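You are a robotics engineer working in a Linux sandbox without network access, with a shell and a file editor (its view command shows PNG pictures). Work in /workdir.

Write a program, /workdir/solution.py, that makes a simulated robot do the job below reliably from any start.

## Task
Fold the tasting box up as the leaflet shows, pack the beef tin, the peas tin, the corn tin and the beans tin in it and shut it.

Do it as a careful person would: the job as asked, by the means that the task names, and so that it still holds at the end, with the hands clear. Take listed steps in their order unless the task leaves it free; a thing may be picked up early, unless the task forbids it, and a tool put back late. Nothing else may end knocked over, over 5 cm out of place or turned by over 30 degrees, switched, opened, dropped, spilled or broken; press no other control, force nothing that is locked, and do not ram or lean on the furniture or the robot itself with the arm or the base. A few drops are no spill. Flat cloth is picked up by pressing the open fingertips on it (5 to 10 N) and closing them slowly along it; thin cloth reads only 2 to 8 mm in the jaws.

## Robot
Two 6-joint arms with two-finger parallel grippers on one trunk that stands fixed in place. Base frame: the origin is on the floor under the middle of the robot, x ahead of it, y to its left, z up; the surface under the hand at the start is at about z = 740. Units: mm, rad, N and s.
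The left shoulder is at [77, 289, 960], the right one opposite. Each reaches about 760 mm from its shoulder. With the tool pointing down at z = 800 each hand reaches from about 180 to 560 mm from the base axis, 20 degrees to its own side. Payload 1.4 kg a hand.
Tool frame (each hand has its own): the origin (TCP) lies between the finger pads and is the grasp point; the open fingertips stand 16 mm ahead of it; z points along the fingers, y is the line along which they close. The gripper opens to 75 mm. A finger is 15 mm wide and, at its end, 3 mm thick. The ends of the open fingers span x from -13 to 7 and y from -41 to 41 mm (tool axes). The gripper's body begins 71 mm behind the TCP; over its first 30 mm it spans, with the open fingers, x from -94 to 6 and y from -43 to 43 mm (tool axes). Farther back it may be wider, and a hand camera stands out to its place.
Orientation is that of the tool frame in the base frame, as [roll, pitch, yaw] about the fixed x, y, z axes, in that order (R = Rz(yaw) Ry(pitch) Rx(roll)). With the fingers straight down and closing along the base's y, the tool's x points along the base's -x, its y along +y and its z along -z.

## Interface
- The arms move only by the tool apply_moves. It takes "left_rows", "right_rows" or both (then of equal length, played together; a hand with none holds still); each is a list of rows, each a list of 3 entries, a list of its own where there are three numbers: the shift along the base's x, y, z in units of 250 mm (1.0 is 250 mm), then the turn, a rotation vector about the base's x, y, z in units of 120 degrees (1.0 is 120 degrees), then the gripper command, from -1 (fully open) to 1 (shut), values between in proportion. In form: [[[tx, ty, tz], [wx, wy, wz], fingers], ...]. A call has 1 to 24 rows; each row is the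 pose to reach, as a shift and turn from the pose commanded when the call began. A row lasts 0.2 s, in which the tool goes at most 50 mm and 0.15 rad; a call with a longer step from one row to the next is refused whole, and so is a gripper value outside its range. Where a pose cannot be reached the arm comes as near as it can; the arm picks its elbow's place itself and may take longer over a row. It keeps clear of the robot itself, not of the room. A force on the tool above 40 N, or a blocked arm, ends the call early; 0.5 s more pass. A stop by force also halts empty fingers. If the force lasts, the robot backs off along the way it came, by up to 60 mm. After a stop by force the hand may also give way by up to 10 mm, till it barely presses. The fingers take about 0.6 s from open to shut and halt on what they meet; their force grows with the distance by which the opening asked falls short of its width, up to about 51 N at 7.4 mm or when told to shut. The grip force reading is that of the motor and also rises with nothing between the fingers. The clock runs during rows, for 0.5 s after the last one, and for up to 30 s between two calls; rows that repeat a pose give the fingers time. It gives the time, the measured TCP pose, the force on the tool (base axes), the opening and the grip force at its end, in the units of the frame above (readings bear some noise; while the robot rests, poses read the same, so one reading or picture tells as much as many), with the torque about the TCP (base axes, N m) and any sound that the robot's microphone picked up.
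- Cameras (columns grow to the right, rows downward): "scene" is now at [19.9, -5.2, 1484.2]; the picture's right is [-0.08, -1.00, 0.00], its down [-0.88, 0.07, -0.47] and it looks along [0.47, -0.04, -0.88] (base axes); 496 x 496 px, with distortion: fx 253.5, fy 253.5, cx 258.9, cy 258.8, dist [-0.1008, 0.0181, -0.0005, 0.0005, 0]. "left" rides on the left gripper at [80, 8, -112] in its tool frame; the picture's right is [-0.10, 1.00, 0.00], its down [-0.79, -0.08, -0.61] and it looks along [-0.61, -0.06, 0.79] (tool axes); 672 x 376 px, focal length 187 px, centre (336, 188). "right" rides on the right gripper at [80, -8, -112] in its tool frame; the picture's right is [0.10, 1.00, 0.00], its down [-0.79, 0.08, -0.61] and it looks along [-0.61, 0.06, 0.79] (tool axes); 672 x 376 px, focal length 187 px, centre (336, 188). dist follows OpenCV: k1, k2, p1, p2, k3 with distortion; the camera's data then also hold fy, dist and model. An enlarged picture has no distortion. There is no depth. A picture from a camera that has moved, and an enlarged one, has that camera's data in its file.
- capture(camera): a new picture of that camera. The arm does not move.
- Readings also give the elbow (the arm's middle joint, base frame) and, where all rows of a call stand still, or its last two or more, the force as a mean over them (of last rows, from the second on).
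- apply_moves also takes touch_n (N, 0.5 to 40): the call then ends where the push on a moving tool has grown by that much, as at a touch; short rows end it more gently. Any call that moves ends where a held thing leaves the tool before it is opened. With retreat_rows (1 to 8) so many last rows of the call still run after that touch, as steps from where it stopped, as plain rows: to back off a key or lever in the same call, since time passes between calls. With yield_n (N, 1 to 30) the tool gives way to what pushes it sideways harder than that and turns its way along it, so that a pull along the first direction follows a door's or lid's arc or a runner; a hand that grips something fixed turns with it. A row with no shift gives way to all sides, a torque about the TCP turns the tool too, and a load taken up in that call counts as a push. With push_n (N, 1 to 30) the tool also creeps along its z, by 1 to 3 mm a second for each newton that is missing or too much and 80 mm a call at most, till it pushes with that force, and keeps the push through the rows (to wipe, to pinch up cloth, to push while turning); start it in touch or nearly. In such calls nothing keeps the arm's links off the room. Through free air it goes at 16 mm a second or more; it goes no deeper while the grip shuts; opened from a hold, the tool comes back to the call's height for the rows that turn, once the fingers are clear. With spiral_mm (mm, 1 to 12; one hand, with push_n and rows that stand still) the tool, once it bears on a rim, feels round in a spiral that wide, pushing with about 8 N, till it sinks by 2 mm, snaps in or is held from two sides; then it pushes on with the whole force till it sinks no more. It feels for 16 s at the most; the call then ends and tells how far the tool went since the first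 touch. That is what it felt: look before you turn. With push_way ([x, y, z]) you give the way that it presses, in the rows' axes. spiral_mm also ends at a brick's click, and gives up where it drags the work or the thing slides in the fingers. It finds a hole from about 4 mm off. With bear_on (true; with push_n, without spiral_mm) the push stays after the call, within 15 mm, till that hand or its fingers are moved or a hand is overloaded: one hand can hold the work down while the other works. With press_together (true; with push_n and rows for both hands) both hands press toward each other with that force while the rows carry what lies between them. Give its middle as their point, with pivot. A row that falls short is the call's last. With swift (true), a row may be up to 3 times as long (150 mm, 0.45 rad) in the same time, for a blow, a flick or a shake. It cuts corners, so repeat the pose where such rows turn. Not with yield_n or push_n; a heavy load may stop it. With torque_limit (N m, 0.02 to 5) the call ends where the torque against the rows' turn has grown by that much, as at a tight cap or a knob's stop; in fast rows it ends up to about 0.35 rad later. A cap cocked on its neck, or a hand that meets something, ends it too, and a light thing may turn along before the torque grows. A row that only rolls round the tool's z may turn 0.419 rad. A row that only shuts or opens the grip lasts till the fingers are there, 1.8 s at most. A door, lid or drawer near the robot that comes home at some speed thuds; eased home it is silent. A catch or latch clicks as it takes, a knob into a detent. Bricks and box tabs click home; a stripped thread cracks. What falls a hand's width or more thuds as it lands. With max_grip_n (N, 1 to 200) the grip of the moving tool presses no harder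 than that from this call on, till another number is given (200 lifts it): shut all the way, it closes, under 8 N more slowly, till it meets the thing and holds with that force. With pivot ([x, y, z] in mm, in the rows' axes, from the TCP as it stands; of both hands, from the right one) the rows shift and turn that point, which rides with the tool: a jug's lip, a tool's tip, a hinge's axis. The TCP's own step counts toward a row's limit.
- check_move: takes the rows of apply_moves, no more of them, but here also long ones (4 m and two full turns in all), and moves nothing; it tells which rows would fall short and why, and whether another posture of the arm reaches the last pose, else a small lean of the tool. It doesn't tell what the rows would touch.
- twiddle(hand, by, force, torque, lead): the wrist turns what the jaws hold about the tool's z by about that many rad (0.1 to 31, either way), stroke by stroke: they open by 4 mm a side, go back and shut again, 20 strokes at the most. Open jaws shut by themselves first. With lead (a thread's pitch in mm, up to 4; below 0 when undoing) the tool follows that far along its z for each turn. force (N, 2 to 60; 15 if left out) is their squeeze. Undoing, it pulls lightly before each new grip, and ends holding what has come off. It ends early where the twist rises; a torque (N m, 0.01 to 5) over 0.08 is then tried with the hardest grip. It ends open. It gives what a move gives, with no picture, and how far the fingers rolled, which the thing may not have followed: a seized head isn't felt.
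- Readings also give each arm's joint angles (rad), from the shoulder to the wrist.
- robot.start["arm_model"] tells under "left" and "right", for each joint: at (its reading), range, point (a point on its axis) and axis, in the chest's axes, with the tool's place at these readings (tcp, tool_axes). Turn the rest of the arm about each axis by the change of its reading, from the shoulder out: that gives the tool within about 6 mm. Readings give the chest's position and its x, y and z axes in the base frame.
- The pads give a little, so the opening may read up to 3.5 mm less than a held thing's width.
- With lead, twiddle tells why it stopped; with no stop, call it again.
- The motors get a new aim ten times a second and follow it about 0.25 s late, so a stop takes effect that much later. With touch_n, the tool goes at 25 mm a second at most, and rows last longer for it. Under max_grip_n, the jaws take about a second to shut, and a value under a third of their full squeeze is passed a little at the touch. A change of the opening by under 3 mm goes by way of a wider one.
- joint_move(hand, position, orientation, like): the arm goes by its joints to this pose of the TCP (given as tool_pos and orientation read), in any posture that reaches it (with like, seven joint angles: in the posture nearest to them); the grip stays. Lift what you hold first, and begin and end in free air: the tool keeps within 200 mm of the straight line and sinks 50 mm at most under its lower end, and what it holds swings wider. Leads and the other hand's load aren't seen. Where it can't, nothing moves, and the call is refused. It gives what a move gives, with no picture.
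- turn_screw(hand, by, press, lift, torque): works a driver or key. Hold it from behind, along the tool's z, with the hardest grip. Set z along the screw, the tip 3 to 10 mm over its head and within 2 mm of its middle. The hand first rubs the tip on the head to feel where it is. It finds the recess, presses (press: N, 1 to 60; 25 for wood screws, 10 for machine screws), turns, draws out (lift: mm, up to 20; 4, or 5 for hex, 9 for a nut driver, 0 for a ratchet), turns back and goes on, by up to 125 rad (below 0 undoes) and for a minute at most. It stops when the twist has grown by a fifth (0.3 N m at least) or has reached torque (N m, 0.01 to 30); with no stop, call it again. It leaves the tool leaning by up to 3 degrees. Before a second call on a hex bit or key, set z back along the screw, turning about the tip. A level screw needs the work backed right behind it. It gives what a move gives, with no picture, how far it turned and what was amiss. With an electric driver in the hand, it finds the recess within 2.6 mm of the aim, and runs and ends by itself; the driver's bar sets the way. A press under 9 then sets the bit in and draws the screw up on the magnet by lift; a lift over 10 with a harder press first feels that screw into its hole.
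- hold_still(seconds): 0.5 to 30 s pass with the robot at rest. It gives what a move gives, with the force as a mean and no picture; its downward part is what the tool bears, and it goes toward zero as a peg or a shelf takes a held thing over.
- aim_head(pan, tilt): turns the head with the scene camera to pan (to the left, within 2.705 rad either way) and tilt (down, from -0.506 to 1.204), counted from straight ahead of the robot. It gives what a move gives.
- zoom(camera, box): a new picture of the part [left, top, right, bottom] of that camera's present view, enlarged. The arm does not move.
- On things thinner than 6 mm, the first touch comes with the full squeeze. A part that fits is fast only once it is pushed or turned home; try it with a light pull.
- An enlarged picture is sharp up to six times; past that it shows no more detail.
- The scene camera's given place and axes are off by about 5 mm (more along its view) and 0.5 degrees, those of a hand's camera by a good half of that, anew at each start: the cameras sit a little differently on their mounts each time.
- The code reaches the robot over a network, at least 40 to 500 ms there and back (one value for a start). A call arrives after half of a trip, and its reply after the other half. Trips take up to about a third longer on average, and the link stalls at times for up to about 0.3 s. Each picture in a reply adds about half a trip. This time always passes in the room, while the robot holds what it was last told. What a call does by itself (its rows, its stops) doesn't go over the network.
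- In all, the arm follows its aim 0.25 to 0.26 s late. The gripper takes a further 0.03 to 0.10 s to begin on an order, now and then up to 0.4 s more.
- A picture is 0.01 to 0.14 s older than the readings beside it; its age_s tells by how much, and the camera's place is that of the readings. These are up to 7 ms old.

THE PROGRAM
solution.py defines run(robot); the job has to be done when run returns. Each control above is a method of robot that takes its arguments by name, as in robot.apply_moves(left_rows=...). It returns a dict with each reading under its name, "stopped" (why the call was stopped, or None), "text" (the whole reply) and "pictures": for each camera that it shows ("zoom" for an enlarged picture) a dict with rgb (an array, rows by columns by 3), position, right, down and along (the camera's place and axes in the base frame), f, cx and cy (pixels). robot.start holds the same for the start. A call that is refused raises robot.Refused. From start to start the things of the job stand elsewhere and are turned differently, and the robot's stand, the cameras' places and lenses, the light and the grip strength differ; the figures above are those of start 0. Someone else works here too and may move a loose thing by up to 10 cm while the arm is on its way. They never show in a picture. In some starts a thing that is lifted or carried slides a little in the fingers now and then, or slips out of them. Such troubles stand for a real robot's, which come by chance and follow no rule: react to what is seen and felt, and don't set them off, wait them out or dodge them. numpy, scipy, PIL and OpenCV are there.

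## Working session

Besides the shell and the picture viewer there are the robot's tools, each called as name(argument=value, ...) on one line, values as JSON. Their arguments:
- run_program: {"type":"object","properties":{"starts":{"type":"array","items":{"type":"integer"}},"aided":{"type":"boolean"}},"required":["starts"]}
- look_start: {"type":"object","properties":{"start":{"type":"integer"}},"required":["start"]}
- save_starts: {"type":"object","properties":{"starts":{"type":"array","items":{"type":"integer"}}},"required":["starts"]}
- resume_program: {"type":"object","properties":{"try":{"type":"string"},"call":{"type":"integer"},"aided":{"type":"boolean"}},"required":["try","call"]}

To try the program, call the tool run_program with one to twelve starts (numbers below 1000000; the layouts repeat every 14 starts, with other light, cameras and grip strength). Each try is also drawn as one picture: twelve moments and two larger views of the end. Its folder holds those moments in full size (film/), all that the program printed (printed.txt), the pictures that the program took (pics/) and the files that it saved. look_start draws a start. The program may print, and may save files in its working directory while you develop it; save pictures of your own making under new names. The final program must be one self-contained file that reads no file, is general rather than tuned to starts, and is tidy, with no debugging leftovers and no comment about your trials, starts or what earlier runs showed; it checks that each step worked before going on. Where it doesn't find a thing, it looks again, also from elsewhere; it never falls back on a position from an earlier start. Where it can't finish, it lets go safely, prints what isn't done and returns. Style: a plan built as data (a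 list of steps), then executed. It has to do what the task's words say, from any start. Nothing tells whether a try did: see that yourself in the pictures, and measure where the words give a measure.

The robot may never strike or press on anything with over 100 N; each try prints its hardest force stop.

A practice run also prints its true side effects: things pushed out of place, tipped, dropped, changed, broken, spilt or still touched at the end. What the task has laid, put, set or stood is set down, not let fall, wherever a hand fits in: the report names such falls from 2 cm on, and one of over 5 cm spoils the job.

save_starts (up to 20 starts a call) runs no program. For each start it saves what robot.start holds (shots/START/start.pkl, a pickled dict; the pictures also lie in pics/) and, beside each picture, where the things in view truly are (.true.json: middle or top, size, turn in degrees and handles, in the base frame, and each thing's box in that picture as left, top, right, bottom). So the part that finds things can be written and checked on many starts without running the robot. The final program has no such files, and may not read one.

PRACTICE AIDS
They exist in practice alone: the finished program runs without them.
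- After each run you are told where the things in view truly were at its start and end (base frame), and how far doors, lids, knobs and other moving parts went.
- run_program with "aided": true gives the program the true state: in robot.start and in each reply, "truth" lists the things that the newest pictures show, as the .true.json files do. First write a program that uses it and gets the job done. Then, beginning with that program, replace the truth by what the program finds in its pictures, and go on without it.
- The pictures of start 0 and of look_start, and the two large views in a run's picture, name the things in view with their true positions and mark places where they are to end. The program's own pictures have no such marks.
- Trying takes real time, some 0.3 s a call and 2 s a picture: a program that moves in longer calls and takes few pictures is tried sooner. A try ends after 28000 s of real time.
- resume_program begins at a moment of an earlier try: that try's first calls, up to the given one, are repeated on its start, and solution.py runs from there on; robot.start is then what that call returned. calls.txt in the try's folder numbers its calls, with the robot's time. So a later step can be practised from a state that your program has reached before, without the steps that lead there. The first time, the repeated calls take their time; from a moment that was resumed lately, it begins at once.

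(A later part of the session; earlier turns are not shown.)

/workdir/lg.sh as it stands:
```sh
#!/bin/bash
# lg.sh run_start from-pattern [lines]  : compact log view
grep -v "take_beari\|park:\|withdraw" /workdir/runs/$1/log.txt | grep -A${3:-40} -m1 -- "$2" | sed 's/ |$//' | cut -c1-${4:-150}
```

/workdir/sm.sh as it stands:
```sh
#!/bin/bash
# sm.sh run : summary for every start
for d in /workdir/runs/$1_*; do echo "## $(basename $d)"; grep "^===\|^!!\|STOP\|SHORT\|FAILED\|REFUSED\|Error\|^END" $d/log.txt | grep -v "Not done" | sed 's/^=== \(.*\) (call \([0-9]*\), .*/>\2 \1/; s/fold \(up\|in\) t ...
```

run_program(starts=[0,3,5,9,10,1,2,8], aided=true)

```text
start 0: the program ran to its end; ended at 565 s after 470 calls; force stops 0; side effects: none; picture: runs/067_start0/film.png
truly, at the start (base frame, mm): tasting box middle [467.0, -88.0, 741.0], turned -124.0 degrees; beef tin middle [390.0, 220.0, 750.0], turned 71.0 degrees; tasting box inside top [469.0, -89.0, 743.0], turned -124.0 degrees; peas tin middle [533.0, 219.0, 750.0], turned 160.0 degrees; corn tin middle [274.0, -228.0, 750.0], turned -139.0 degrees; beans tin middle [407.0, -279.0, 750.0], turned -158.0 degrees; tasting box right front ear middle [323.0, -124.0, 741.0], turned to -0.0 degrees (shut 90.0, open 0.0); tasting box right side middle [406.0, -180.0, 741.0], turned to 0.0 degrees (shut 90.0, open 0.0); tasting box inner wall middle [342.0, -4.0, 741.0], turned to 0.0 degrees (shut 90.0, open 0.0); tasting box front wall middle [386.0, -34.0, 741.0], turned to -0.0 degrees (shut 90.0, open 0.0); tasting box wall top middle [364.0, -19.0, 741.0], turned to -0.0 degrees (shut 90.0, open 0.0); tasting box left front ear middle [445.0, 59.0, 741.0], turned to -0.0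 degrees (shut 90.0, open 0.0); tasting box right back ear middle [487.0, -234.0, 741.0], turned to 0.0 degrees (shut 90.0, open 0.0); tasting box back wall middle [549.0, -143.0, 741.0], turned to -0.0 degrees (shut 90.0, open 0.0); tasting box left side middle [529.0, 3.0, 741.0], turned to 0.0 degrees (shut 90.0, open 0.0); tasting box right lid wing middle [573.0, -279.0, 741.0], turned to 0.0 degrees (shut 90.0, open 0.0)
truly, at the end (base frame, mm): tasting box middle [414.0, -18.0, 741.0], turned -96.0 degrees; beef tin middle [390.0, 220.0, 750.0], turned 71.0 degrees; tasting box inside top [415.0, -18.0, 743.0], turned -96.0 degrees; peas tin middle [496.0, 273.0, 750.0], turned 166.0 degrees; corn tin middle [330.0, -360.0, 750.0], turned -171.0 degrees; beans tin middle [407.0, -279.0, 750.0], turned -158.0 degrees; tasting box right side middle [404.0, -110.0, 765.0], turned to 76.5 degrees (shut 90.0, open 0.0); tasting box right front ear middle [326.0, -75.0, 771.0], turned to 68.1 degrees (shut 90.0, open 0.0); cup bracket middle [559.0, -655.0, 744.0], turned -90.0 degrees; catch beaker middle [616.0, -540.0, 779.0], turned -90.0 degrees; tasting box left front ear middle [340.0, 55.0, 770.0], turned to 68.4 degrees (shut 90.0, open 0.0); tasting box left side middle [424.0, 73.0, 765.0], turned to 77.8 degrees (shut 90.0, open 0.0); tasting box right back ear middle [475.0, -92.0, 770.0], turned to 93.8 degrees (shut 90.0, open 0.0)
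truly, parts that move: tasting box right front ear turns from 90 (shut) to 0 (open) degrees: -0 at the start, -29.1 to 132.2 on the way, 68.1 at the end; tasting box right side turns from 90 (shut) to 0 (open) degrees: 0 at the start, 0 to 147.3 on the way, 76.5 at the end; tasting box inner wall turns from 90 (shut) to 0 (open) degrees: 0 at the start, -0.1 to 7.5 on the way, -0 at the end; tasting box front wall turns from 90 (shut) to 0 (open) degrees: -0 at the start, -0 to 10.8 on the way, 0 at the end; tasting box wall top turns from 90 (shut) to 0 (open) degrees: -0 at the start, -0.3 to 8.5 on the way, -0.1 at the end; tasting box left front ear turns from 90 (shut) to 0 (open) degrees: -0 at the start, -27.5 to 132.5 on the way, 68.4 at the end; tasting box right back ear turns from 90 (shut) to 0 (open) degrees: 0 at the start, -29.1 to 172 on the way, 93.8 at the end; tasting box back wall turns from 90 (shut) to 0 (open) degrees: -0 at the start, -0 to 11.9 on the way, 0 at the end
Not done: raise the front wall; roll the inner wall down into its slots; fold the lid's right wing; fold the lid's left wing; raise the back wall; fold the tuck flap; pack the beef tin; pack the peas tin; pack the corn tin; pack the beans tin; shut the lid

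start 3: the program ran to its end; ended at 724 s after 491 calls; force stops 0; side effects: none; picture: runs/067_start3/film.png
truly, at the start (base frame, mm): tasting box middle [362.0, 69.0, 741.0], turned -96.0 degrees; beef tin middle [397.0, 423.0, 750.0], turned -14.0 degrees; tasting box inside top [364.0, 69.0, 743.0], turned -96.0 degrees; peas tin middle [481.0, 334.0, 750.0], turned -24.0 degrees; corn tin middle [393.0, -199.0, 750.0], turned 69.0 degrees; beans tin middle [522.0, -176.0, 750.0], turned -7.0 degrees; tasting box right front ear middle [252.0, -30.0, 741.0], turned to -0.0 degrees (shut 90.0, open 0.0); tasting box right side middle [351.0, -41.0, 741.0], turned to 0.0 degrees (shut 90.0, open 0.0); tasting box front wall middle [265.0, 79.0, 741.0], turned to -0.0 degrees (shut 90.0, open 0.0); tasting box wall top middle [238.0, 81.0, 741.0], turned to -0.0 degrees (shut 90.0, open 0.0); tasting box inner wall middle [212.0, 84.0, 741.0], turned to -0.0 degrees (shut 90.0, open 0.0); tasting box left front ear middle [274.0, 188.0, 741.0], turned to -0.0 degrees (shut 90.0, open 0.0); tasting box left side middle [374.0, 178.0, 741.0], turned to 0.0 degrees (shut 90.0, open 0.0); tasting box right back ear middle [448.0, -50.0, 741.0], turned to 0.0 degrees (shut 90.0, open 0.0); tasting box left back ear middle [470.0, 168.0, 741.0], turned to 0.0 degrees (shut 90.0, open 0.0); tasting box back wall middle [460.0, 59.0, 741.0], turned to -0.0 degrees (shut 90.0, open 0.0)
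truly, at the end (base frame, mm): tasting box middle [402.0, 0.0, 741.0], turned -91.0 degrees; beef tin middle [397.0, 423.0, 750.0], turned -14.0 degrees; tasting box inside top [403.0, 0.0, 743.0], turned -91.0 degrees; peas tin middle [481.0, 334.0, 750.0], turned -24.0 degrees; corn tin middle [393.0, -238.0, 750.0], turned 62.0 degrees; beans tin middle [510.0, -259.0, 750.0], turned -16.0 degrees; cup bracket middle [559.0, -555.0, 744.0], turned -90.0 degrees; catch beaker middle [616.0, -440.0, 779.0], turned -90.0 degrees; tasting box left side middle [403.0, 91.0, 765.0], turned to 79.2 degrees (shut 90.0, open 0.0); tasting box left front ear middle [322.0, 65.0, 770.0], turned to 70.8 degrees (shut 90.0, open 0.0); tasting box right side middle [400.0, -92.0, 764.0], turned to 76.2 degrees (shut 90.0, open 0.0); tasting box right front ear middle [320.0, -64.0, 771.0], turned to 70.1 degrees (shut 90.0, open 0.0); tasting box left back ear middle [472.0, 63.0, 769.0], turned to 93.8 degrees (shut 90.0, open 0.0)
truly, parts that move: tasting box right front ear turns from 90 (shut) to 0 (open) degrees: -0 at the start, -16.2 to 133.1 on the way, 70.1 at the end; tasting box right side turns from 90 (shut) to 0 (open) degrees: 0 at the start, 0 to 142.1 on the way, 76.2 at the end; tasting box front wall turns from 90 (shut) to 0 (open) degrees: -0 at the start, -0 to 2.9 on the way, 0 at the end; tasting box wall top turns from 90 (shut) to 0 (open) degrees: -0 at the start, -0 to -0 on the way, -0 at the end; tasting box inner wall turns from 90 (shut) to 0 (open) degrees: -0 at the start, -0 to -0 on the way, -0 at the end; tasting box left front ear turns from 90 (shut) to 0 (open) degrees: -0 at the start, -27.9 to 134.7 on the way, 70.8 at the end;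 tasting box left side turns from 90 (shut) to 0 (open) degrees: 0 at the start, 0 to 146.9 on the way, 79.2 at the end; tasting box right back ear turns from 90 (shut) to 0 (open) degrees: 0 at the start, -16.2 to 172 on the way, 92.4 at the end
raise the front wall: a hand did not get where it was sent
raise the front wall: a hand did not get where it was sent
raise the front wall: a hand did not get where it was sent
Not done: raise the front wall; roll the inner wall down into its slots; fold the lid's right wing; fold the lid's left wing; raise the back wall; fold the tuck flap; pack the beef tin; pack the peas tin; pack the corn tin; pack the beans tin; shut the lid

start 5: the program ran to its end; ended at 623 s after 556 calls; force stops 0; side effects: none; picture: runs/067_start5/film.png
truly, at the start (base frame, mm): tasting box middle [408.0, -23.0, 741.0], turned -102.0 degrees; beef tin middle [224.0, 186.0, 750.0], turned -104.0 degrees; tasting box inside top [410.0, -23.0, 743.0], turned -102.0 degrees; peas tin middle [476.0, 233.0, 750.0], turned 138.0 degrees; corn tin middle [229.0, -258.0, 750.0], turned -36.0 degrees; beans tin middle [447.0, -228.0, 750.0], turned 74.0 degrees; tasting box right front ear middle [287.0, -110.0, 741.0], turned to -0.0 degrees (shut 90.0, open 0.0); tasting box right side middle [385.0, -131.0, 741.0], turned to 0.0 degrees (shut 90.0, open 0.0); tasting box front wall middle [312.0, -2.0, 741.0], turned to -0.0 degrees (shut 90.0, open 0.0); tasting box wall top middle [286.0, 3.0, 741.0], turned to -0.0 degrees (shut 90.0, open 0.0); tasting box inner wall middle [260.0, 9.0, 741.0], turned to 0.0 degrees (shut 90.0, open 0.0); tasting box left front ear middle [333.0, 106.0, 741.0], turned to -0.0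 degrees (shut 90.0, open 0.0); tasting box right back ear middle [480.0, -151.0, 741.0], turned to 0.0 degrees (shut 90.0, open 0.0); tasting box back wall middle [504.0, -43.0, 741.0], turned to -0.0 degrees (shut 90.0, open 0.0); tasting box left side middle [431.0, 85.0, 741.0], turned to 0.0 degrees (shut 90.0, open 0.0); tasting box right lid wing middle [576.0, -161.0, 741.0], turned to 0.0 degrees (shut 90.0, open 0.0)
truly, at the end (base frame, mm): tasting box middle [407.0, -14.0, 741.0], turned -94.0 degrees; beef tin middle [336.0, 238.0, 750.0], turned -81.0 degrees; tasting box inside top [409.0, -14.0, 743.0], turned -94.0 degrees; peas tin middle [476.0, 233.0, 750.0], turned 138.0 degrees; corn tin middle [343.0, -238.0, 750.0], turned -38.0 degrees; beans tin middle [447.0, -228.0, 750.0], turned 74.0 degrees; catch beaker middle [566.0, -540.0, 779.0], turned -90.0 degrees; cup bracket middle [509.0, -655.0, 744.0], turned -90.0 degrees; tasting box right side middle [401.0, -106.0, 764.0], turned to 74.9 degrees (shut 90.0, open 0.0); tasting box right front ear middle [321.0, -74.0, 771.0], turned to 67.9 degrees (shut 90.0, open 0.0); tasting box left front ear middle [330.0, 58.0, 771.0], turned to 67.3 degrees (shut 90.0, open 0.0); tasting box left side middle [413.0, 78.0, 764.0], turned to 76.0 degrees (shut 90.0, open 0.0); tasting box right back ear middle [472.0, -85.0, 771.0], turned to 92.5 degrees (shut 90.0, open 0.0); stand leg middle [681.0, -520.0, 813.0], turned 90.0 degrees
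truly, parts that move: tasting box right front ear turns from 90 (shut) to 0 (open) degrees: -0 at the start, -20.6 to 132.8 on the way, 67.9 at the end; tasting box right side turns from 90 (shut) to 0 (open) degrees: 0 at the start, 0 to 144.1 on the way, 74.9 at the end; tasting box front wall turns from 90 (shut) to 0 (open) degrees: -0 at the start, -0 to 6.5 on the way, 0 at the end; tasting box wall top turns from 90 (shut) to 0 (open) degrees: -0 at the start, -0 to 4.1 on the way, 0 at the end; tasting box inner wall turns from 90 (shut) to 0 (open) degrees: 0 at the start, 0 to 3.5 on the way, 0.1 at the end; tasting box left front ear turns from 90 (shut) to 0 (open) degrees: -0 at the start, -27.8 to 131.3 on the way, 67.3 at the end; tasting box right back ear turns from 90 (shut) to 0 (open) degrees: 0 at the start, -20.6 to 172 on the way, 92.5 at the end; tasting box back wall turns from 90 (shut) to 0 (open) degrees: -0 at the start, -0 to 12.6 on the way, 0.1 at the end
Not done: raise the front wall; roll the inner wall down into its slots; fold the lid's right wing; fold the lid's left wing; raise the back wall; fold the tuck flap; pack the beef tin; pack the peas tin; pack the corn tin; pack the beans tin; shut the lid

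start 9: the program ran to its end; ended at 683 s after 580 calls; force stops 0; side effects: none; picture: runs/067_start9/film.png
truly, at the start (base frame, mm): tasting box middle [453.0, 103.0, 741.0], turned -79.0 degrees; beef tin middle [384.0, 313.0, 750.0], turned 84.0 degrees; tasting box inside top [455.0, 103.0, 743.0], turned -79.0 degrees; peas tin middle [579.0, 364.0, 750.0], turned 95.0 degrees; corn tin middle [381.0, -211.0, 750.0], turned 140.0 degrees; beans tin middle [677.0, -217.0, 750.0], turned -61.0 degrees; tasting box right front ear middle [375.0, -23.0, 741.0], turned to -0.0 degrees (shut 90.0, open 0.0); tasting box inner wall middle [305.0, 75.0, 741.0], turned to -0.0 degrees (shut 90.0, open 0.0); tasting box wall top middle [331.0, 80.0, 741.0], turned to -0.0 degrees (shut 90.0, open 0.0); tasting box left front ear middle [335.0, 193.0, 741.0], turned to -0.0 degrees (shut 90.0, open 0.0); tasting box front wall middle [357.0, 85.0, 741.0], turned to -0.0 degrees (shut 90.0, open 0.0); tasting box left side middle [433.0, 211.0, 741.0], turned to 0.0 degrees (shut 90.0, open 0.0); tasting box right side middle [473.0, -5.0, 741.0], turned to 0.0 degrees (shut 90.0, open 0.0); tasting box left back ear middle [529.0, 229.0, 741.0], turned to 0.0 degrees (shut 90.0, open 0.0); tasting box back wall middle [549.0, 121.0, 741.0], turned to -0.0 degrees (shut 90.0, open 0.0); tasting box right back ear middle [569.0, 13.0, 741.0], turned to 0.0 degrees (shut 90.0, open 0.0)
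truly, at the end (base frame, mm): tasting box middle [498.0, 13.0, 741.0], turned -85.0 degrees; beef tin middle [384.0, 313.0, 750.0], turned 84.0 degrees; tasting box inside top [500.0, 13.0, 743.0], turned -85.0 degrees; peas tin middle [487.0, 351.0, 750.0], turned 95.0 degrees; corn tin middle [382.0, -234.0, 750.0], turned 136.0 degrees; beans tin middle [509.0, -256.0, 750.0], turned -65.0 degrees; tasting box left front ear middle [410.0, 73.0, 772.0], turned to 67.3 degrees (shut 90.0, open 0.0); tasting box left side middle [490.0, 106.0, 764.0], turned to 73.7 degrees (shut 90.0, open 0.0); tasting box right front ear middle [422.0, -62.0, 772.0], turned to 67.1 degrees (shut 90.0, open 0.0)
truly, parts that move: tasting box right front ear turns from 90 (shut) to 0 (open) degrees: -0 at the start, -21.4 to 131.5 on the way, 67.1 at the end; tasting box inner wall turns from 90 (shut) to 0 (open) degrees: -0 at the start, -0.1 to 6.6 on the way, 0.4 at the end; tasting box wall top turns from 90 (shut) to 0 (open) degrees: -0 at the start, -0.1 to 7.6 on the way, 0.3 at the end; tasting box left front ear turns from 90 (shut) to 0 (open) degrees: -0 at the start, -25.3 to 131.7 on the way, 67.3 at the end; tasting box front wall turns from 90 (shut) to 0 (open) degrees: -0 at the start, -0 to 10.7 on the way, 0 at the end; tasting box left side turns from 90 (shut) to 0 (open) degrees: 0 at the start, 0 to 145.7 on the way, 73.7 at the end; tasting box right side turns from 90 (shut) to 0 (open) degrees: 0 at the start, -0.1 to 144.2 on the way, 73 at the end; tasting box left back ear turns from 90 (shut) to 0 (open) degrees: 0 at the start, -25.3 to 172.1 on the way, 92.9 at the end
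Not done: raise the front wall; roll the inner wall down into its slots; fold the lid's right wing; fold the lid's left wing; raise the back wall; fold the tuck flap; pack the beef tin; pack the peas tin; pack the corn tin; pack the beans tin; shut the lid

start 10: the program ran to its end; ended at 493 s after 474 calls; force stops 0; side effects: none; picture: runs/067_start10/film.png
truly, at the start (base frame, mm): tasting box middle [403.0, 40.0, 741.0], turned -86.0 degrees; beef tin middle [214.0, 257.0, 750.0], turned 88.0 degrees; tasting box inside top [405.0, 40.0, 743.0], turned -86.0 degrees; peas tin middle [488.0, 292.0, 750.0], turned 14.0 degrees; corn tin middle [229.0, -272.0, 750.0], turned -59.0 degrees; beans tin middle [345.0, -193.0, 750.0], turned -159.0 degrees; tasting box right front ear middle [311.0, -77.0, 741.0], turned to -0.0 degrees (shut 90.0, open 0.0); tasting box right side middle [410.0, -70.0, 741.0], turned to 0.0 degrees (shut 90.0, open 0.0); tasting box left front ear middle [296.0, 143.0, 741.0], turned to -0.0 degrees (shut 90.0, open 0.0); tasting box right back ear middle [507.0, -63.0, 741.0], turned to 0.0 degrees (shut 90.0, open 0.0); tasting box left side middle [396.0, 150.0, 741.0], turned to 0.0 degrees (shut 90.0, open 0.0); tasting box front wall middle [306.0, 33.0, 741.0], turned to -0.0 degrees (shut 90.0, open 0.0); tasting box wall top middle [279.0, 31.0, 741.0], turned to -0.0 degrees (shut 90.0, open 0.0); tasting box inner wall middle [252.0, 30.0, 741.0], turned to 0.0 degrees (shut 90.0, open 0.0); tasting box back wall middle [501.0, 46.0, 741.0], turned to -0.0 degrees (shut 90.0, open 0.0); tasting box left back ear middle [493.0, 156.0, 741.0], turned to 0.0 degrees (shut 90.0, open 0.0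)
truly, at the end (base frame, mm): tasting box middle [399.0, 5.0, 741.0], turned -90.0 degrees; beef tin middle [338.0, 238.0, 750.0], turned 92.0 degrees; tasting box inside top [401.0, 5.0, 743.0], turned -90.0 degrees; peas tin middle [488.0, 292.0, 750.0], turned 14.0 degrees; corn tin middle [337.0, -348.0, 750.0], turned -79.0 degrees; beans tin middle [342.0, -237.0, 750.0], turned -168.0 degrees; cup bracket middle [509.0, -605.0, 744.0], turned -90.0 degrees; catch beaker middle [566.0, -490.0, 779.0], turned -90.0 degrees; tasting box left front ear middle [317.0, 71.0, 771.0], turned to 68.0 degrees (shut 90.0, open 0.0); tasting box left side middle [398.0, 98.0, 764.0], turned to 75.0 degrees (shut 90.0, open 0.0); tasting box right front ear middle [318.0, -61.0, 771.0], turned to 67.2 degrees (shut 90.0, open 0.0); tasting box right side middle [400.0, -87.0, 764.0], turned to 76.2 degrees (shut 90.0, open 0.0); stand leg middle [681.0, -470.0, 813.0], turned 90.0 degrees; tasting box left back ear middle [468.0, 73.0, 771.0], turned to 92.7 degrees (shut 90.0, open 0.0)
truly, parts that move: tasting box right front ear turns from 90 (shut) to 0 (open) degrees: -0 at the start, -27.9 to 132.4 on the way, 67.2 at the end; tasting box right side turns from 90 (shut) to 0 (open) degrees: 0 at the start, 0 to 146.6 on the way, 76.2 at the end; tasting box left front ear turns from 90 (shut) to 0 (open) degrees: -0 at the start, -23.5 to 133.4 on the way, 68 at the end; tasting box right back ear turns from 90 (shut) to 0 (open) degrees: 0 at the start, -27.8 to 172 on the way, 94.6 at the end; tasting box left side turns from 90 (shut) to 0 (open) degrees: 0 at the start, 0 to 145 on the way, 75 at the end; tasting box front wall turns from 90 (shut) to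 0 (open) degrees: -0 at the start, -0 to 3 on the way, 0 at the end; tasting box wall top turns from 90 (shut) to 0 (open) degrees: -0 at the start, -0 to -0 on the way, -0 at the end; tasting box inner wall turns from 90 (shut) to 0 (open) degrees: 0 at the start, 0 to 0 on the way, -0 at the end
raise the front wall: a hand did not get where it was sent
Not done: raise the front wall; roll the inner wall down into its slots; fold the lid's right wing; fold the lid's left wing; raise the back wall; fold the tuck flap; pack the beef tin; pack the peas tin; pack the corn tin; pack the beans tin; shut the lid

start 1: the program ran to its end; ended at 640 s after 598 calls; force stops 0; side effects: none; picture: runs/067_start1/film.png
truly, at the start (base frame, mm): tasting box middle [331.0, -46.0, 741.0], turned -88.0 degrees; beef tin middle [201.0, 180.0, 750.0], turned -178.0 degrees; tasting box inside top [333.0, -46.0, 743.0], turned -88.0 degrees; peas tin middle [455.0, 154.0, 750.0], turned 141.0 degrees; corn tin middle [505.0, -322.0, 750.0], turned -162.0 degrees; beans tin middle [352.0, -255.0, 750.0], turned 107.0 degrees; tasting box left front ear middle [227.0, 60.0, 741.0], turned to -0.0 degrees (shut 90.0, open 0.0); tasting box left side middle [327.0, 64.0, 741.0], turned to 0.0 degrees (shut 90.0, open 0.0); tasting box front wall middle [233.0, -50.0, 741.0], turned to -0.0 degrees (shut 90.0, open 0.0); tasting box wall top middle [207.0, -51.0, 741.0], turned to -0.0 degrees (shut 90.0, open 0.0); tasting box inner wall middle [180.0, -52.0, 741.0], turned to 0.0 degrees (shut 90.0, open 0.0); tasting box right side middle [335.0, -156.0, 741.0], turned to 0.0 degrees (shut 90.0, open 0.0); tasting box left back ear middle [424.0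, 68.0, 741.0], turned to 0.0 degrees (shut 90.0, open 0.0); tasting box right front ear middle [235.0, -160.0, 741.0], turned to -0.0 degrees (shut 90.0, open 0.0); tasting box back wall middle [429.0, -42.0, 741.0], turned to -0.0 degrees (shut 90.0, open 0.0); tasting box right back ear middle [432.0, -152.0, 741.0], turned to 0.0 degrees (shut 90.0, open 0.0)
truly, at the end (base frame, mm): tasting box middle [403.0, -14.0, 741.0], turned -90.0 degrees; beef tin middle [351.0, 291.0, 750.0], turned -139.0 degrees; tasting box inside top [405.0, -14.0, 743.0], turned -90.0 degrees; peas tin middle [451.0, 239.0, 750.0], turned 154.0 degrees; corn tin middle [505.0, -322.0, 750.0], turned -162.0 degrees; beans tin middle [352.0, -255.0, 750.0], turned 107.0 degrees; catch beaker middle [566.0, -540.0, 779.0], turned -90.0 degrees; cup bracket middle [509.0, -655.0, 744.0], turned -90.0 degrees; tasting box right front ear middle [322.0, -81.0, 771.0], turned to 68.6 degrees (shut 90.0, open 0.0); tasting box right side middle [404.0, -107.0, 764.0], turned to 75.4 degrees (shut 90.0, open 0.0); tasting box left side middle [402.0, 78.0, 764.0], turned to 76.1 degrees (shut 90.0, open 0.0); tasting box left front ear middle [321.0, 51.0, 771.0], turned to 68.2 degrees (shut 90.0, open 0.0); tasting box right back ear middle [473.0, -80.0, 771.0], turned to 91.5 degrees (shut 90.0, open 0.0)
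truly, parts that move: tasting box left front ear turns from 90 (shut) to 0 (open) degrees: -0 at the start, -26.9 to 133.3 on the way, 68.2 at the end; tasting box left side turns from 90 (shut) to 0 (open) degrees: 0 at the start, -0.1 to 146.3 on the way, 76.1 at the end; tasting box front wall turns from 90 (shut) to 0 (open) degrees: -0 at the start, -0 to 6.8 on the way, 0.1 at the end; tasting box wall top turns from 90 (shut) to 0 (open) degrees: -0 at the start, -0.2 to 4.2 on the way, 0.1 at the end; tasting box inner wall turns from 90 (shut) to 0 (open) degrees: 0 at the start, -0.1 to 3.6 on the way, 0.2 at the end; tasting box right side turns from 90 (shut) to 0 (open) degrees: 0 at the start, 0 to 147.3 on the way, 75.4 at the end; tasting box left back ear turns from 90 (shut) to 0 (open) degrees: 0 at the start, -26.8 to 172 on the way, 96.8 at the end; tasting box right front ear turns from 90 (shut) to 0 (open) degrees: -0 at the start, -28.7 to 134.3 on the way, 68.6 at the end
Not done: raise the front wall; roll the inner wall down into its slots; fold the lid's right wing; fold the lid's left wing; raise the back wall; fold the tuck flap; pack the beef tin; pack the peas tin; pack the corn tin; pack the beans tin; shut the lid

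start 2: the program ran to its end; ended at 671 s after 591 calls; force stops 0; side effects: none; picture: runs/067_start2/film.png
truly, at the start (base frame, mm): tasting box middle [469.0, 47.0, 741.0], turned -73.0 degrees; beef tin middle [424.0, 276.0, 750.0], turned -141.0 degrees; tasting box inside top [470.0, 48.0, 743.0], turned -73.0 degrees; peas tin middle [556.0, 457.0, 750.0], turned 115.0 degrees; corn tin middle [488.0, -162.0, 750.0], turned -126.0 degrees; beans tin middle [650.0, -127.0, 750.0], turned -62.0 degrees; tasting box left side middle [436.0, 152.0, 741.0], turned to 0.0 degrees (shut 90.0, open 0.0); tasting box left front ear middle [341.0, 123.0, 741.0], turned to -0.0 degrees (shut 90.0, open 0.0); tasting box left back ear middle [529.0, 181.0, 741.0], turned to 0.0 degrees (shut 90.0, open 0.0); tasting box front wall middle [375.0, 18.0, 741.0], turned to -0.0 degrees (shut 90.0, open 0.0); tasting box wall top middle [350.0, 10.0, 741.0], turned to -0.0 degrees (shut 90.0, open 0.0); tasting box inner wall middle [324.0, 2.0, 741.0], turned to 0.0 degrees (shut 90.0, open 0.0); tasting box back wall middle [562.0, 76.0, 741.0], turned to -0.0 degrees (shut 90.0, open 0.0); tasting box left lid wing middle [624.0, 200.0, 741.0], turned to 0.0 degrees (shut 90.0, open 0.0); tasting box lid middle [650.0, 104.0, 741.0], turned to 0.0 degrees (shut 90.0, open 0.0); tasting box right side middle [502.0, -58.0, 741.0], turned to 0.0 degrees (shut 90.0, open 0.0)
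truly, at the end (base frame, mm): tasting box middle [458.0, 2.0, 741.0], turned -84.0 degrees; beef tin middle [424.0, 276.0, 750.0], turned -141.0 degrees; tasting box inside top [460.0, 3.0, 743.0], turned -84.0 degrees; peas tin middle [485.0, 407.0, 750.0], turned 112.0 degrees; corn tin middle [486.0, -231.0, 750.0], turned -135.0 degrees; beans tin middle [494.0, -382.0, 750.0], turned -91.0 degrees; cup bracket middle [609.0, -555.0, 744.0], turned -90.0 degrees; tasting box right front ear middle [383.0, -70.0, 771.0], turned to 69.0 degrees (shut 90.0, open 0.0); tasting box left front ear middle [370.0, 60.0, 771.0], turned to 68.1 degrees (shut 90.0, open 0.0); tasting box left side middle [449.0, 94.0, 764.0], turned to 75.4 degrees (shut 90.0, open 0.0); tasting box right side middle [467.0, -89.0, 765.0], turned to 77.0 degrees (shut 90.0, open 0.0); catch beaker middle [666.0, -440.0, 779.0], turned -90.0 degrees
truly, parts that move: tasting box left side turns from 90 (shut) to 0 (open) degrees: 0 at the start, 0 to 144.7 on the way, 75.4 at the end; tasting box left front ear turns from 90 (shut) to 0 (open) degrees: -0 at the start, -22.4 to 132.7 on the way, 68.1 at the end; tasting box left back ear turns from 90 (shut) to 0 (open) degrees: 0 at the start, -22.4 to 168.5 on the way, 93.5 at the end; tasting box front wall turns from 90 (shut) to 0 (open) degrees: -0 at the start, -0 to 10.3 on the way, 0 at the end; tasting box wall top turns from 90 (shut) to 0 (open) degrees: -0 at the start, -0.1 to 8 on the way, 0.1 at the end; tasting box inner wall turns from 90 (shut) to 0 (open) degrees: 0 at the start, 0 to 7 on the way, 0.2 at the end; tasting box back wall turns from 90 (shut) to 0 (open) degrees: -0 at the start, -0 to 11.9 on the way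, 0 at the end; tasting box left lid wing turns from 90 (shut) to 0 (open) degrees: 0 at the start, 0 to 1.3 on the way, 1.3 at the end
Not done: raise the front wall; roll the inner wall down into its slots; fold the lid's right wing; fold the lid's left wing; raise the back wall; fold the tuck flap; pack the beef tin; pack the peas tin; pack the corn tin; pack the beans tin; shut the lid

start 8: the program ran to its end; ended at 856 s after 690 calls; force stops 0; side effects: none; picture: runs/067_start8/film.png
truly, at the start (base frame, mm): tasting box middle [424.0, 60.0, 741.0], turned -120.0 degrees; beef tin middle [556.0, 295.0, 750.0], turned -176.0 degrees; tasting box inside top [425.0, 59.0, 743.0], turned -120.0 degrees; peas tin middle [413.0, 386.0, 750.0], turned -164.0 degrees; corn tin middle [317.0, -182.0, 750.0], turned 77.0 degrees; beans tin middle [485.0, -217.0, 750.0], turned 159.0 degrees; tasting box right side middle [369.0, -36.0, 741.0], turned to 0.0 degrees (shut 90.0, open 0.0); tasting box right front ear middle [283.0, 14.0, 741.0], turned to -0.0 degrees (shut 90.0, open 0.0); tasting box right back ear middle [454.0, -84.0, 741.0], turned to 0.0 degrees (shut 90.0, open 0.0); tasting box front wall middle [339.0, 108.0, 741.0], turned to -0.0 degrees (shut 90.0, open 0.0); tasting box back wall middle [509.0, 11.0, 741.0], turned to -0.0 degrees (shut 90.0, open 0.0); tasting box wall top middle [316.0, 121.0, 741.0], turned to -0.0 degrees (shut 90.0, open 0.0); tasting box right lid wing middle [542.0, -123.0, 741.0], turned to 0.0 degrees (shut 90.0, open 0.0); tasting box inner wall middle [293.0, 135.0, 741.0], turned to 0.0 degrees (shut 90.0, open 0.0); tasting box lid middle [589.0, -35.0, 741.0], turned to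 0.0 degrees (shut 90.0, open 0.0); tasting box left side middle [479.0, 155.0, 741.0], turned to 0.0 degrees (shut 90.0, open 0.0)
truly, at the end (base frame, mm): tasting box middle [449.0, -9.0, 741.0], turned -92.0 degrees; beef tin middle [489.0, 296.0, 750.0], turned -175.0 degrees; tasting box inside top [451.0, -9.0, 743.0], turned -92.0 degrees; peas tin middle [413.0, 386.0, 750.0], turned -164.0 degrees; corn tin middle [335.0, -242.0, 750.0], turned 63.0 degrees; beans tin middle [487.0, -239.0, 750.0], turned 156.0 degrees; tasting box left front ear middle [369.0, 59.0, 771.0], turned to 68.2 degrees (shut 90.0, open 0.0); tasting box right front ear middle [366.0, -72.0, 771.0], turned to 68.9 degrees (shut 90.0, open 0.0); cup bracket middle [609.0, -605.0, 744.0], turned -90.0 degrees; tasting box right side middle [447.0, -101.0, 765.0], turned to 76.6 degrees (shut 90.0, open 0.0); tasting box left side middle [452.0, 83.0, 765.0], turned to 76.6 degrees (shut 90.0, open 0.0); catch beaker middle [666.0, -490.0, 779.0], turned -90.0 degrees
truly, parts that move: tasting box right side turns from 90 (shut) to 0 (open) degrees: 0 at the start, 0 to 144.7 on the way, 76.6 at the end; tasting box right front ear turns from 90 (shut) to 0 (open) degrees: -0 at the start, -22.5 to 132.8 on the way, 68.9 at the end; tasting box right back ear turns from 90 (shut) to 0 (open) degrees: 0 at the start, -22.4 to 172 on the way, 95.7 at the end; tasting box front wall turns from 90 (shut) to 0 (open) degrees: -0 at the start, -0 to 10.6 on the way, 0.1 at the end; tasting box back wall turns from 90 (shut) to 0 (open) degrees: -0 at the start, -0 to 12.6 on the way, 0 at the end; tasting box wall top turns from 90 (shut) to 0 (open) degrees: -0 at the start,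 -0.2 to 8.1 on the way, -0.2 at the end; tasting box right lid wing turns from 90 (shut) to 0 (open) degrees: 0 at the start, 0 to 1.3 on the way, 1.3 at the end; tasting box inner wall turns from 90 (shut) to 0 (open) degrees: 0 at the start, -0.1 to 7.2 on the way, 0 at the end
Not done: raise the front wall; roll the inner wall down into its slots; fold the lid's right wing; fold the lid's left wing; raise the back wall; fold the tuck flap; pack the beef tin; pack the peas tin; pack the corn tin; pack the beans tin; shut the lid
```

```bash
cd /workdir; ./lg.sh 067_start0 "raise the front" 13 125; ./lg.sh 067_start3 "raise the front" 10 260 | tail -5;  ./lg.sh 067_start10 "raise the front" 10 260 | tail -5; for s in 0 3 9 8; do grep "SEE.* [RL]S=" runs/067_start$s/log.txt | head -6 | sed 's/.*mis/mis/' | cut -c1-50 | tr '\n' ';'; echo; done; grep -h "^END" runs/067_*/log.txt | cut -c1-30 | tr '\n' ';'
```

```text
=== raise the front wall (call 338, 555 s real, 422 s robot)
[340] hold_down:1060 l p[-37,-16,61] e[-2,-1,1] F[0,0,2] o0
[342] hold_down:1061 l p[-37,-15,16] e[-2,0,1] F[0,-1,2] o0
[344] hold_down:1062 l p[-35,-17,-2] e[0,-2,-17] F[-3,-1,9] o0
[345] SEE [411.2,-4.2,-7.0] d[1.2,3.8,1.0] mis0.5  1s
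[347] raise_fron:1184 r p[15,-149,42] e[0,-2,1] F[0,0,1] o74
[349] touch_down:1070 r p[12,-147,21] e[-3,0,2] F[3,0,1] o74
[351] touch_down:1071 r p[15,-149,12] e[0,-2,1] F[2,-1,0] o74
[353] touch_down:1072 r p[15,-148,11] e[0,-2,0] F[1,0,5] o75
[355] raise_fron:1186 r p[17,-134,8] e[2,-19,-3] F[2,-8,5] o75
[357] raise_fron:1187 r p[17,-133,15] e[2,-19,-8] F[-1,-5,-3] o75 | FW=3
[359] raise_fron:1190 r p[17,-131,25] e[2,-19,-9] F[0,-6,-3] o75 | WT=4 FW=6 IW=3
[361] raise_fron:1190 r p[19,-127,39] e[4,-20,-9] F[0,-6,-2] o75 | WT=8 FW=10 IW=7 box[411,-10,-7]
[363] raise_fron:1190 r p[17,-103,58] e[2,-1,-3] F[-4,1,-1] o65 | WT=-0 FW=0 IW=-0
[440] touch_down:1070 r p[17,-148,53] e[2,-2,35] F[2,0,1] o75 | SHORT right hand would fall short: row 1, 2, 3, 4 (row 1: the arm would meet the robot's body; short by 7.0 mm and 0.07 rad; no clear posture reaches the last pose from here; i
[442] touch_down:1071 r p[16,-148,53] e[1,-2,42] F[2,-1,1] o75 | SHORT right hand would fall short: row 1, 2 (row 1: the arm would meet the robot's body; short by 4.0 mm and 0.0 rad; no clear posture reaches the last pose from here; it does 
!! raise the front wall: a hand did not get where it was sent
[451] SEE [390.2,4.5,-1.0] d[-11.8,3.5,-0.0] mis1.0 FW=0/0 WT=5/-0 IW=0/-0 5s
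[453] hold_down:1060 l p[-37,-16,61] e[-2,-1,1] F[1,0,0] o0
[375] touch_down:1070 r p[13,-147,40] e[-2,-1,21] F[3,-2,1] o75 | SHORT right hand would fall short: row 1, 2, 3, 4 (row 1: the arm would meet the robot's body; short by 5.0 mm and 0.052 rad; another posture of the arm reaches the last pose)
[377] touch_down:1071 r p[13,-147,39] e[-2,-1,28] F[2,-1,1] o75 | SHORT right hand would fall short: row 1, 2 (row 1: the arm would meet the robot's body; short by 3.0 mm and 0.0 rad; no clear posture reaches the last pose from here; it does 
[379] touch_down:1072 r p[13,-147,39] e[-2,-1,28] F[2,-1,0] o75
[381] raise_fron:1186 r p[17,-116,29] e[2,-2,18] F[3,-2,1] o75
[383] raise_fron:1187 r p[15,-115,39] e[0,0,16] F[-1,1,-3] o75
mis0.6 RS=0/-0 3s;mis0.5 RS=0/3 4s;mis0.5 RS=85/83 RFE=-10/-10 RBE=-12/-10 6s;mis0.5 LS=0/12 2s;mis0.4 LS=87/84 LFE=-11/-10 LBE=-10/-10 4s;mis0.6 RS=80/78 RFE=68/68 3s;
mis0.9 RS=0/-0 4s;mis0.9 RS=0/-0 4s;mis0.8 RS=0/5 3s;mis0.8 RS=0/5 RFE=3/0 RBE=-2/0 4s;mis1.0 RS=20/13 3s;mis0.7 RS=84/82 RFE=-2/-2 RBE=-3/-2 6s;
mis0.8 RS=0/-0 4s;mis0.7 RS=0/2 2s;mis0.7 RS=0/7 RFE=2/0 RBE=0/0 5s;mis0.5 RS=7/2 1s;mis0.8 RS=1/9 2s;mis0.7 RS=9/13 1s;
mis0.7 RS=0/-0 2s;mis0.8 RS=0/-0 2s;mis0.7 RS=0/4 2s;mis0.7 RS=0/5 RFE=1/0 RBE=-2/0 4s;mis0.7 RS=8/12 2s;mis0.5 RS=85/82 RFE=-7/-8 RBE=-8/-8 4s;
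END call 470, 754 s real {'RS';END call 598, 990 s real {'RFE;END call 474, 690 s real {'LFE;END call 591, 891 s real {'LFE;END call 491, 918 s real {'LFE;END call 556, 923 s real {'RFE;END call 690, 1108 s real {'LF;END call 580, 929 s real {'LFE;
```

```bash
cd /workdir && grep "loosen" runs/067_start3/log.txt | cut -c1-120 | sed -n '4,10p;15,22p'; ./sm.sh 067 60 420 | grep -v "^##" | sed 's/>[0-9]* take the bearings of the hands;//; s/ (call.*//' | cut -c1-420
```

```text
[154] loosen:1093 l p[-35,2,142] e[-1,4,-6] F[-3,-4,0] o50 | RS=3
[156] loosen:1094 l p[-132,-4,44] e[-2,-2,-8] F[1,5,0] o50 |
[158] loosen:1095 r p[99,-2,4] e[-1,2,-15] F[1,1,-3] o0 | RS=5 BW=0
[204] loosen:1089 l p[-126,-3,68] e[-3,-1,2] F[-1,0,1] o50 |
[212] loosen:1091 l p[-102,-4,1] e[-17,-2,-6] F[-8,-2,5] o50 |
[214] loosen:1092 l p[-100,-3,26] e[-17,-1,-11] F[-5,1,-1] o50 | RS=9 BW=2
[216] loosen:1093 l p[-48,-4,140] e[-14,-2,-7] F[-5,-2,1] o50 | LS=6 FW=3 RS=41 BW=13 box[403,-17,-1]
[280] loosen:1092 r p[57,-3,16] e[18,-1,-15] F[6,1,-3] o50 | LS=5
[282] loosen:1093 r p[21,-4,108] e[21,-2,-11] F[8,-3,2] o50 | LS=38 BW=12 box[403,21,-1]
[284] loosen:1094 r p[87,-3,33] e[2,-1,-9] F[-2,4,-1] o50 | LS=8 BW=1 box[403,3,-1]
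[286] loosen:1095 l p[-97,-2,6] e[2,2,-16] F[0,0,-2] o0 | LS=12
>15 right side;>166 left side;>236 right front ear;>258 right back ear;>286 left front ear;>308 left back ear;[323] fold_back_:1168 l LBE=172 STOP stopped in row 5 (left ;>338 raise the front wall;END call 470, 754 s real {'RS': 76, 'RBE': 94, 'RFE': 68, 'R;

>112 right side;>294 left side;>362 right front ear;>384 right back ear;>412 left front ear;>434 left back ear;[449] fold_back_:1168 l LS=87 LBE=168 STOP stopped in row 5 ;[451] fold_back_:1168 l STOP stopped in row 1 (left hand): t;>466 raise the front wall;END call 598, 990 s real {'RFE': 69, 'RS': 75, 'RBE': 92, 'L;

>15 right side;>196 left side;>264 right front ear;>286 right back ear;>314 left front ear;>336 left back ear;>364 raise the front wall;[375] touch_down:1070 r SHORT right hand would fall short: r;[377] touch_down:1071 r SHORT right hand would fall short: r;[419] touch_down:1070 r SHORT right hand would fall short: r;[421] touch_down:1071 r SHORT right hand would fall short: r;[463] 

>112 right side;>291 left side;>359 right front ear;>381 right back ear;>409 left front ear;>431 left back ear;>459 raise the front wall;END call 591, 891 s real {'LFE': 68, 'LS': 75, 'LBE': 94, 'R;

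>15 right side;>261 left side;>329 right front ear;>351 right back ear;>379 left front ear;>401 left back ear;>429 raise the front wall;[440] touch_down:1070 r SHORT right hand would fall short: r;[442] touch_down:1071 r SHORT right hand would fall short: r;!! raise the front wall: a hand did not get where it was sen;[460] raise_fron:1184 r SHORT right hand would fall short: r;[462] 

>15 right side;>228 left side;>296 right front ear;>318 right back ear;>346 left front ear;>368 left back ear;>424 raise the front wall;END call 556, 923 s real {'RFE': 68, 'LFE': 67, 'RS': 75, 'R;

>112 right side;>386 left side;>456 right front ear;>478 right back ear;[493] fold_back_:1168 r RBE=172 STOP stopped in row 5 (right;>508 left front ear;>530 left back ear;>558 raise the front wall;END call 690, 1108 s real {'LFE': 68, 'IW': 0, 'WT': 0, 'FW';

>15 right side;>250 left side;>320 right front ear;>342 right back ear;>370 left front ear;>392 left back ear;>448 raise the front wall;END call 580, 929 s real {'LFE': 67, 'LS': 74, 'LBE': 93, 'I;
```

```bash
cd /workdir && for s in 0 1 2 3 5 8 9 10; do echo "s$s: $(grep 'loosen:109[234]' runs/067_start$s/log.txt | sed 's/.*loosen:109\([0-9]\) \(.\) p\[\([^]]*\)\] e\[\([^]]*\)\].*|/\1\2 e\4/; s/ box.*//; s/ \(BW\|FW\|LID\|WT\|IW\)=[-0-9]*//g' | tr '\n' ';' | cut -c1-330)"; done; grep -A9 "loosen:1089" runs/067_start3/log.txt | head -9 | cut -c1-120;  grep -c fold_flap runs/067_start*/log.txt | tr '\n' ' '
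```

```text
s0: 2l e-21,-1,-14 RS=5;3l e-3,2,-4 RS=0;4l e-3,-3,-7;2r e19,-2,-9 LS=6;3r e21,-1,-6 LS=39;4r e2,-2,-5 LS=7;
s1: 2l e-21,-2,-13 RS=5 LS=4;3l e0,4,-5 RS=1 LS=0;4l e-2,-2,-7;2r e19,-3,-10 LS=5;3r e23,-5,-7 LS=38;4r e2,-2,-5 LS=6;
s2: 2l e-20,-2,-14 RS=5;3l e0,3,-5 RS=3;4l e0,-2,-8;2r e20,-1,-14 LS=4;3r e21,-1,-6 LS=39;4r e1,-2,-8 LS=8;
s3: 2l e-21,-1,-13 RS=6;3l e-1,4,-6 RS=3;4l e-2,-2,-8;2l e-17,-1,-11 RS=9;3l e-14,-2,-7 LS=6 RS=41;4l e-2,-1,-6 LS=1 RS=8;2r e18,-1,-15 LS=5;3r e21,-2,-11 LS=38;4r e2,-1,-9 LS=8;
s5: 2l e-21,-1,-14 RS=5;3l e-1,3,-5 RS=2;4l e-3,-3,-6;2l e-18,0,-14 RS=8;3l e-14,0,-9 RS=40 LS=6;4l e0,-2,-7 RS=7 LS=1;2r e19,-2,-14 RS=81 LS=5;3r e21,-2,-8 LS=39;4r e1,-3,-7 RS=80 LS=7;
s8: 2l e-21,-2,-14 RS=5;3l e0,2,-4 RS=2;4l e-2,-4,-9;2l e-18,-3,-13 RS=7;3l e-15,-3,-5 LS=6 RS=40;4l e-2,-5,-7 LS=1 RS=8;2r e20,-2,-14 LS=4;3r e21,-2,-7 LS=39;4r e3,-3,-7 LS=8;
s9: 2l e-20,-1,-15 RS=5;3l e-1,2,-7 RS=2;4l e-4,-5,-9;2l e-17,-1,-13 RS=7;3l e-12,1,-9 LS=5 RS=40;4l e-3,-5,-10 LS=1 RS=9;2r e22,-5,-18 LS=5;3r e22,1,-13 LS=38;4r e0,-3,-11 LS=7;
s10: 2l e-20,-3,-14 RS=6;3l e-1,2,-6 RS=2;4l e-1,-3,-7;2r e20,-2,-13 LS=5;3r e20,-2,-7 LS=39;4r e3,-3,-6 LS=7;
[142] loosen:1089 l p[-126,-2,68] e[-3,0,1] F[0,1,0] o50 |
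[144] touch_down:1070 l p[-125,-2,15] e[-2,0,1] F[0,-1,2] o50 |
[146] touch_down:1071 l p[-125,-1,8] e[-2,1,1] F[-1,1,2] o50 |
[148] touch_down:1072 l p[-126,-2,2] e[-2,0,-4] F[0,3,6] o50 |
[150] loosen:1091 l p[-105,-4,1] e[-19,-2,-6] F[-8,-2,7] o51 |
[152] loosen:1092 l p[-104,-3,24] e[-21,-1,-13] F[-6,2,-2] o51 | RS=6 BW=2
[154] loosen:1093 l p[-35,2,142] e[-1,4,-6] F[-3,-4,0] o50 | RS=3
[156] loosen:1094 l p[-132,-4,44] e[-2,-2,-8] F[1,5,0] o50 |
[158] loosen:1095 r p[99,-2,4] e[-1,2,-15] F[1,1,-3] o0 | RS=5 BW=0
runs/067_start0/log.txt:23 runs/067_start1/log.txt:22 runs/067_start10/log.txt:22 runs/067_start2/log.txt:23 runs/067_start3/log.txt:29 runs/067_start5/log.txt:29 runs/067_start8/log.txt:32 runs/067_start9/log.txt:31 
```

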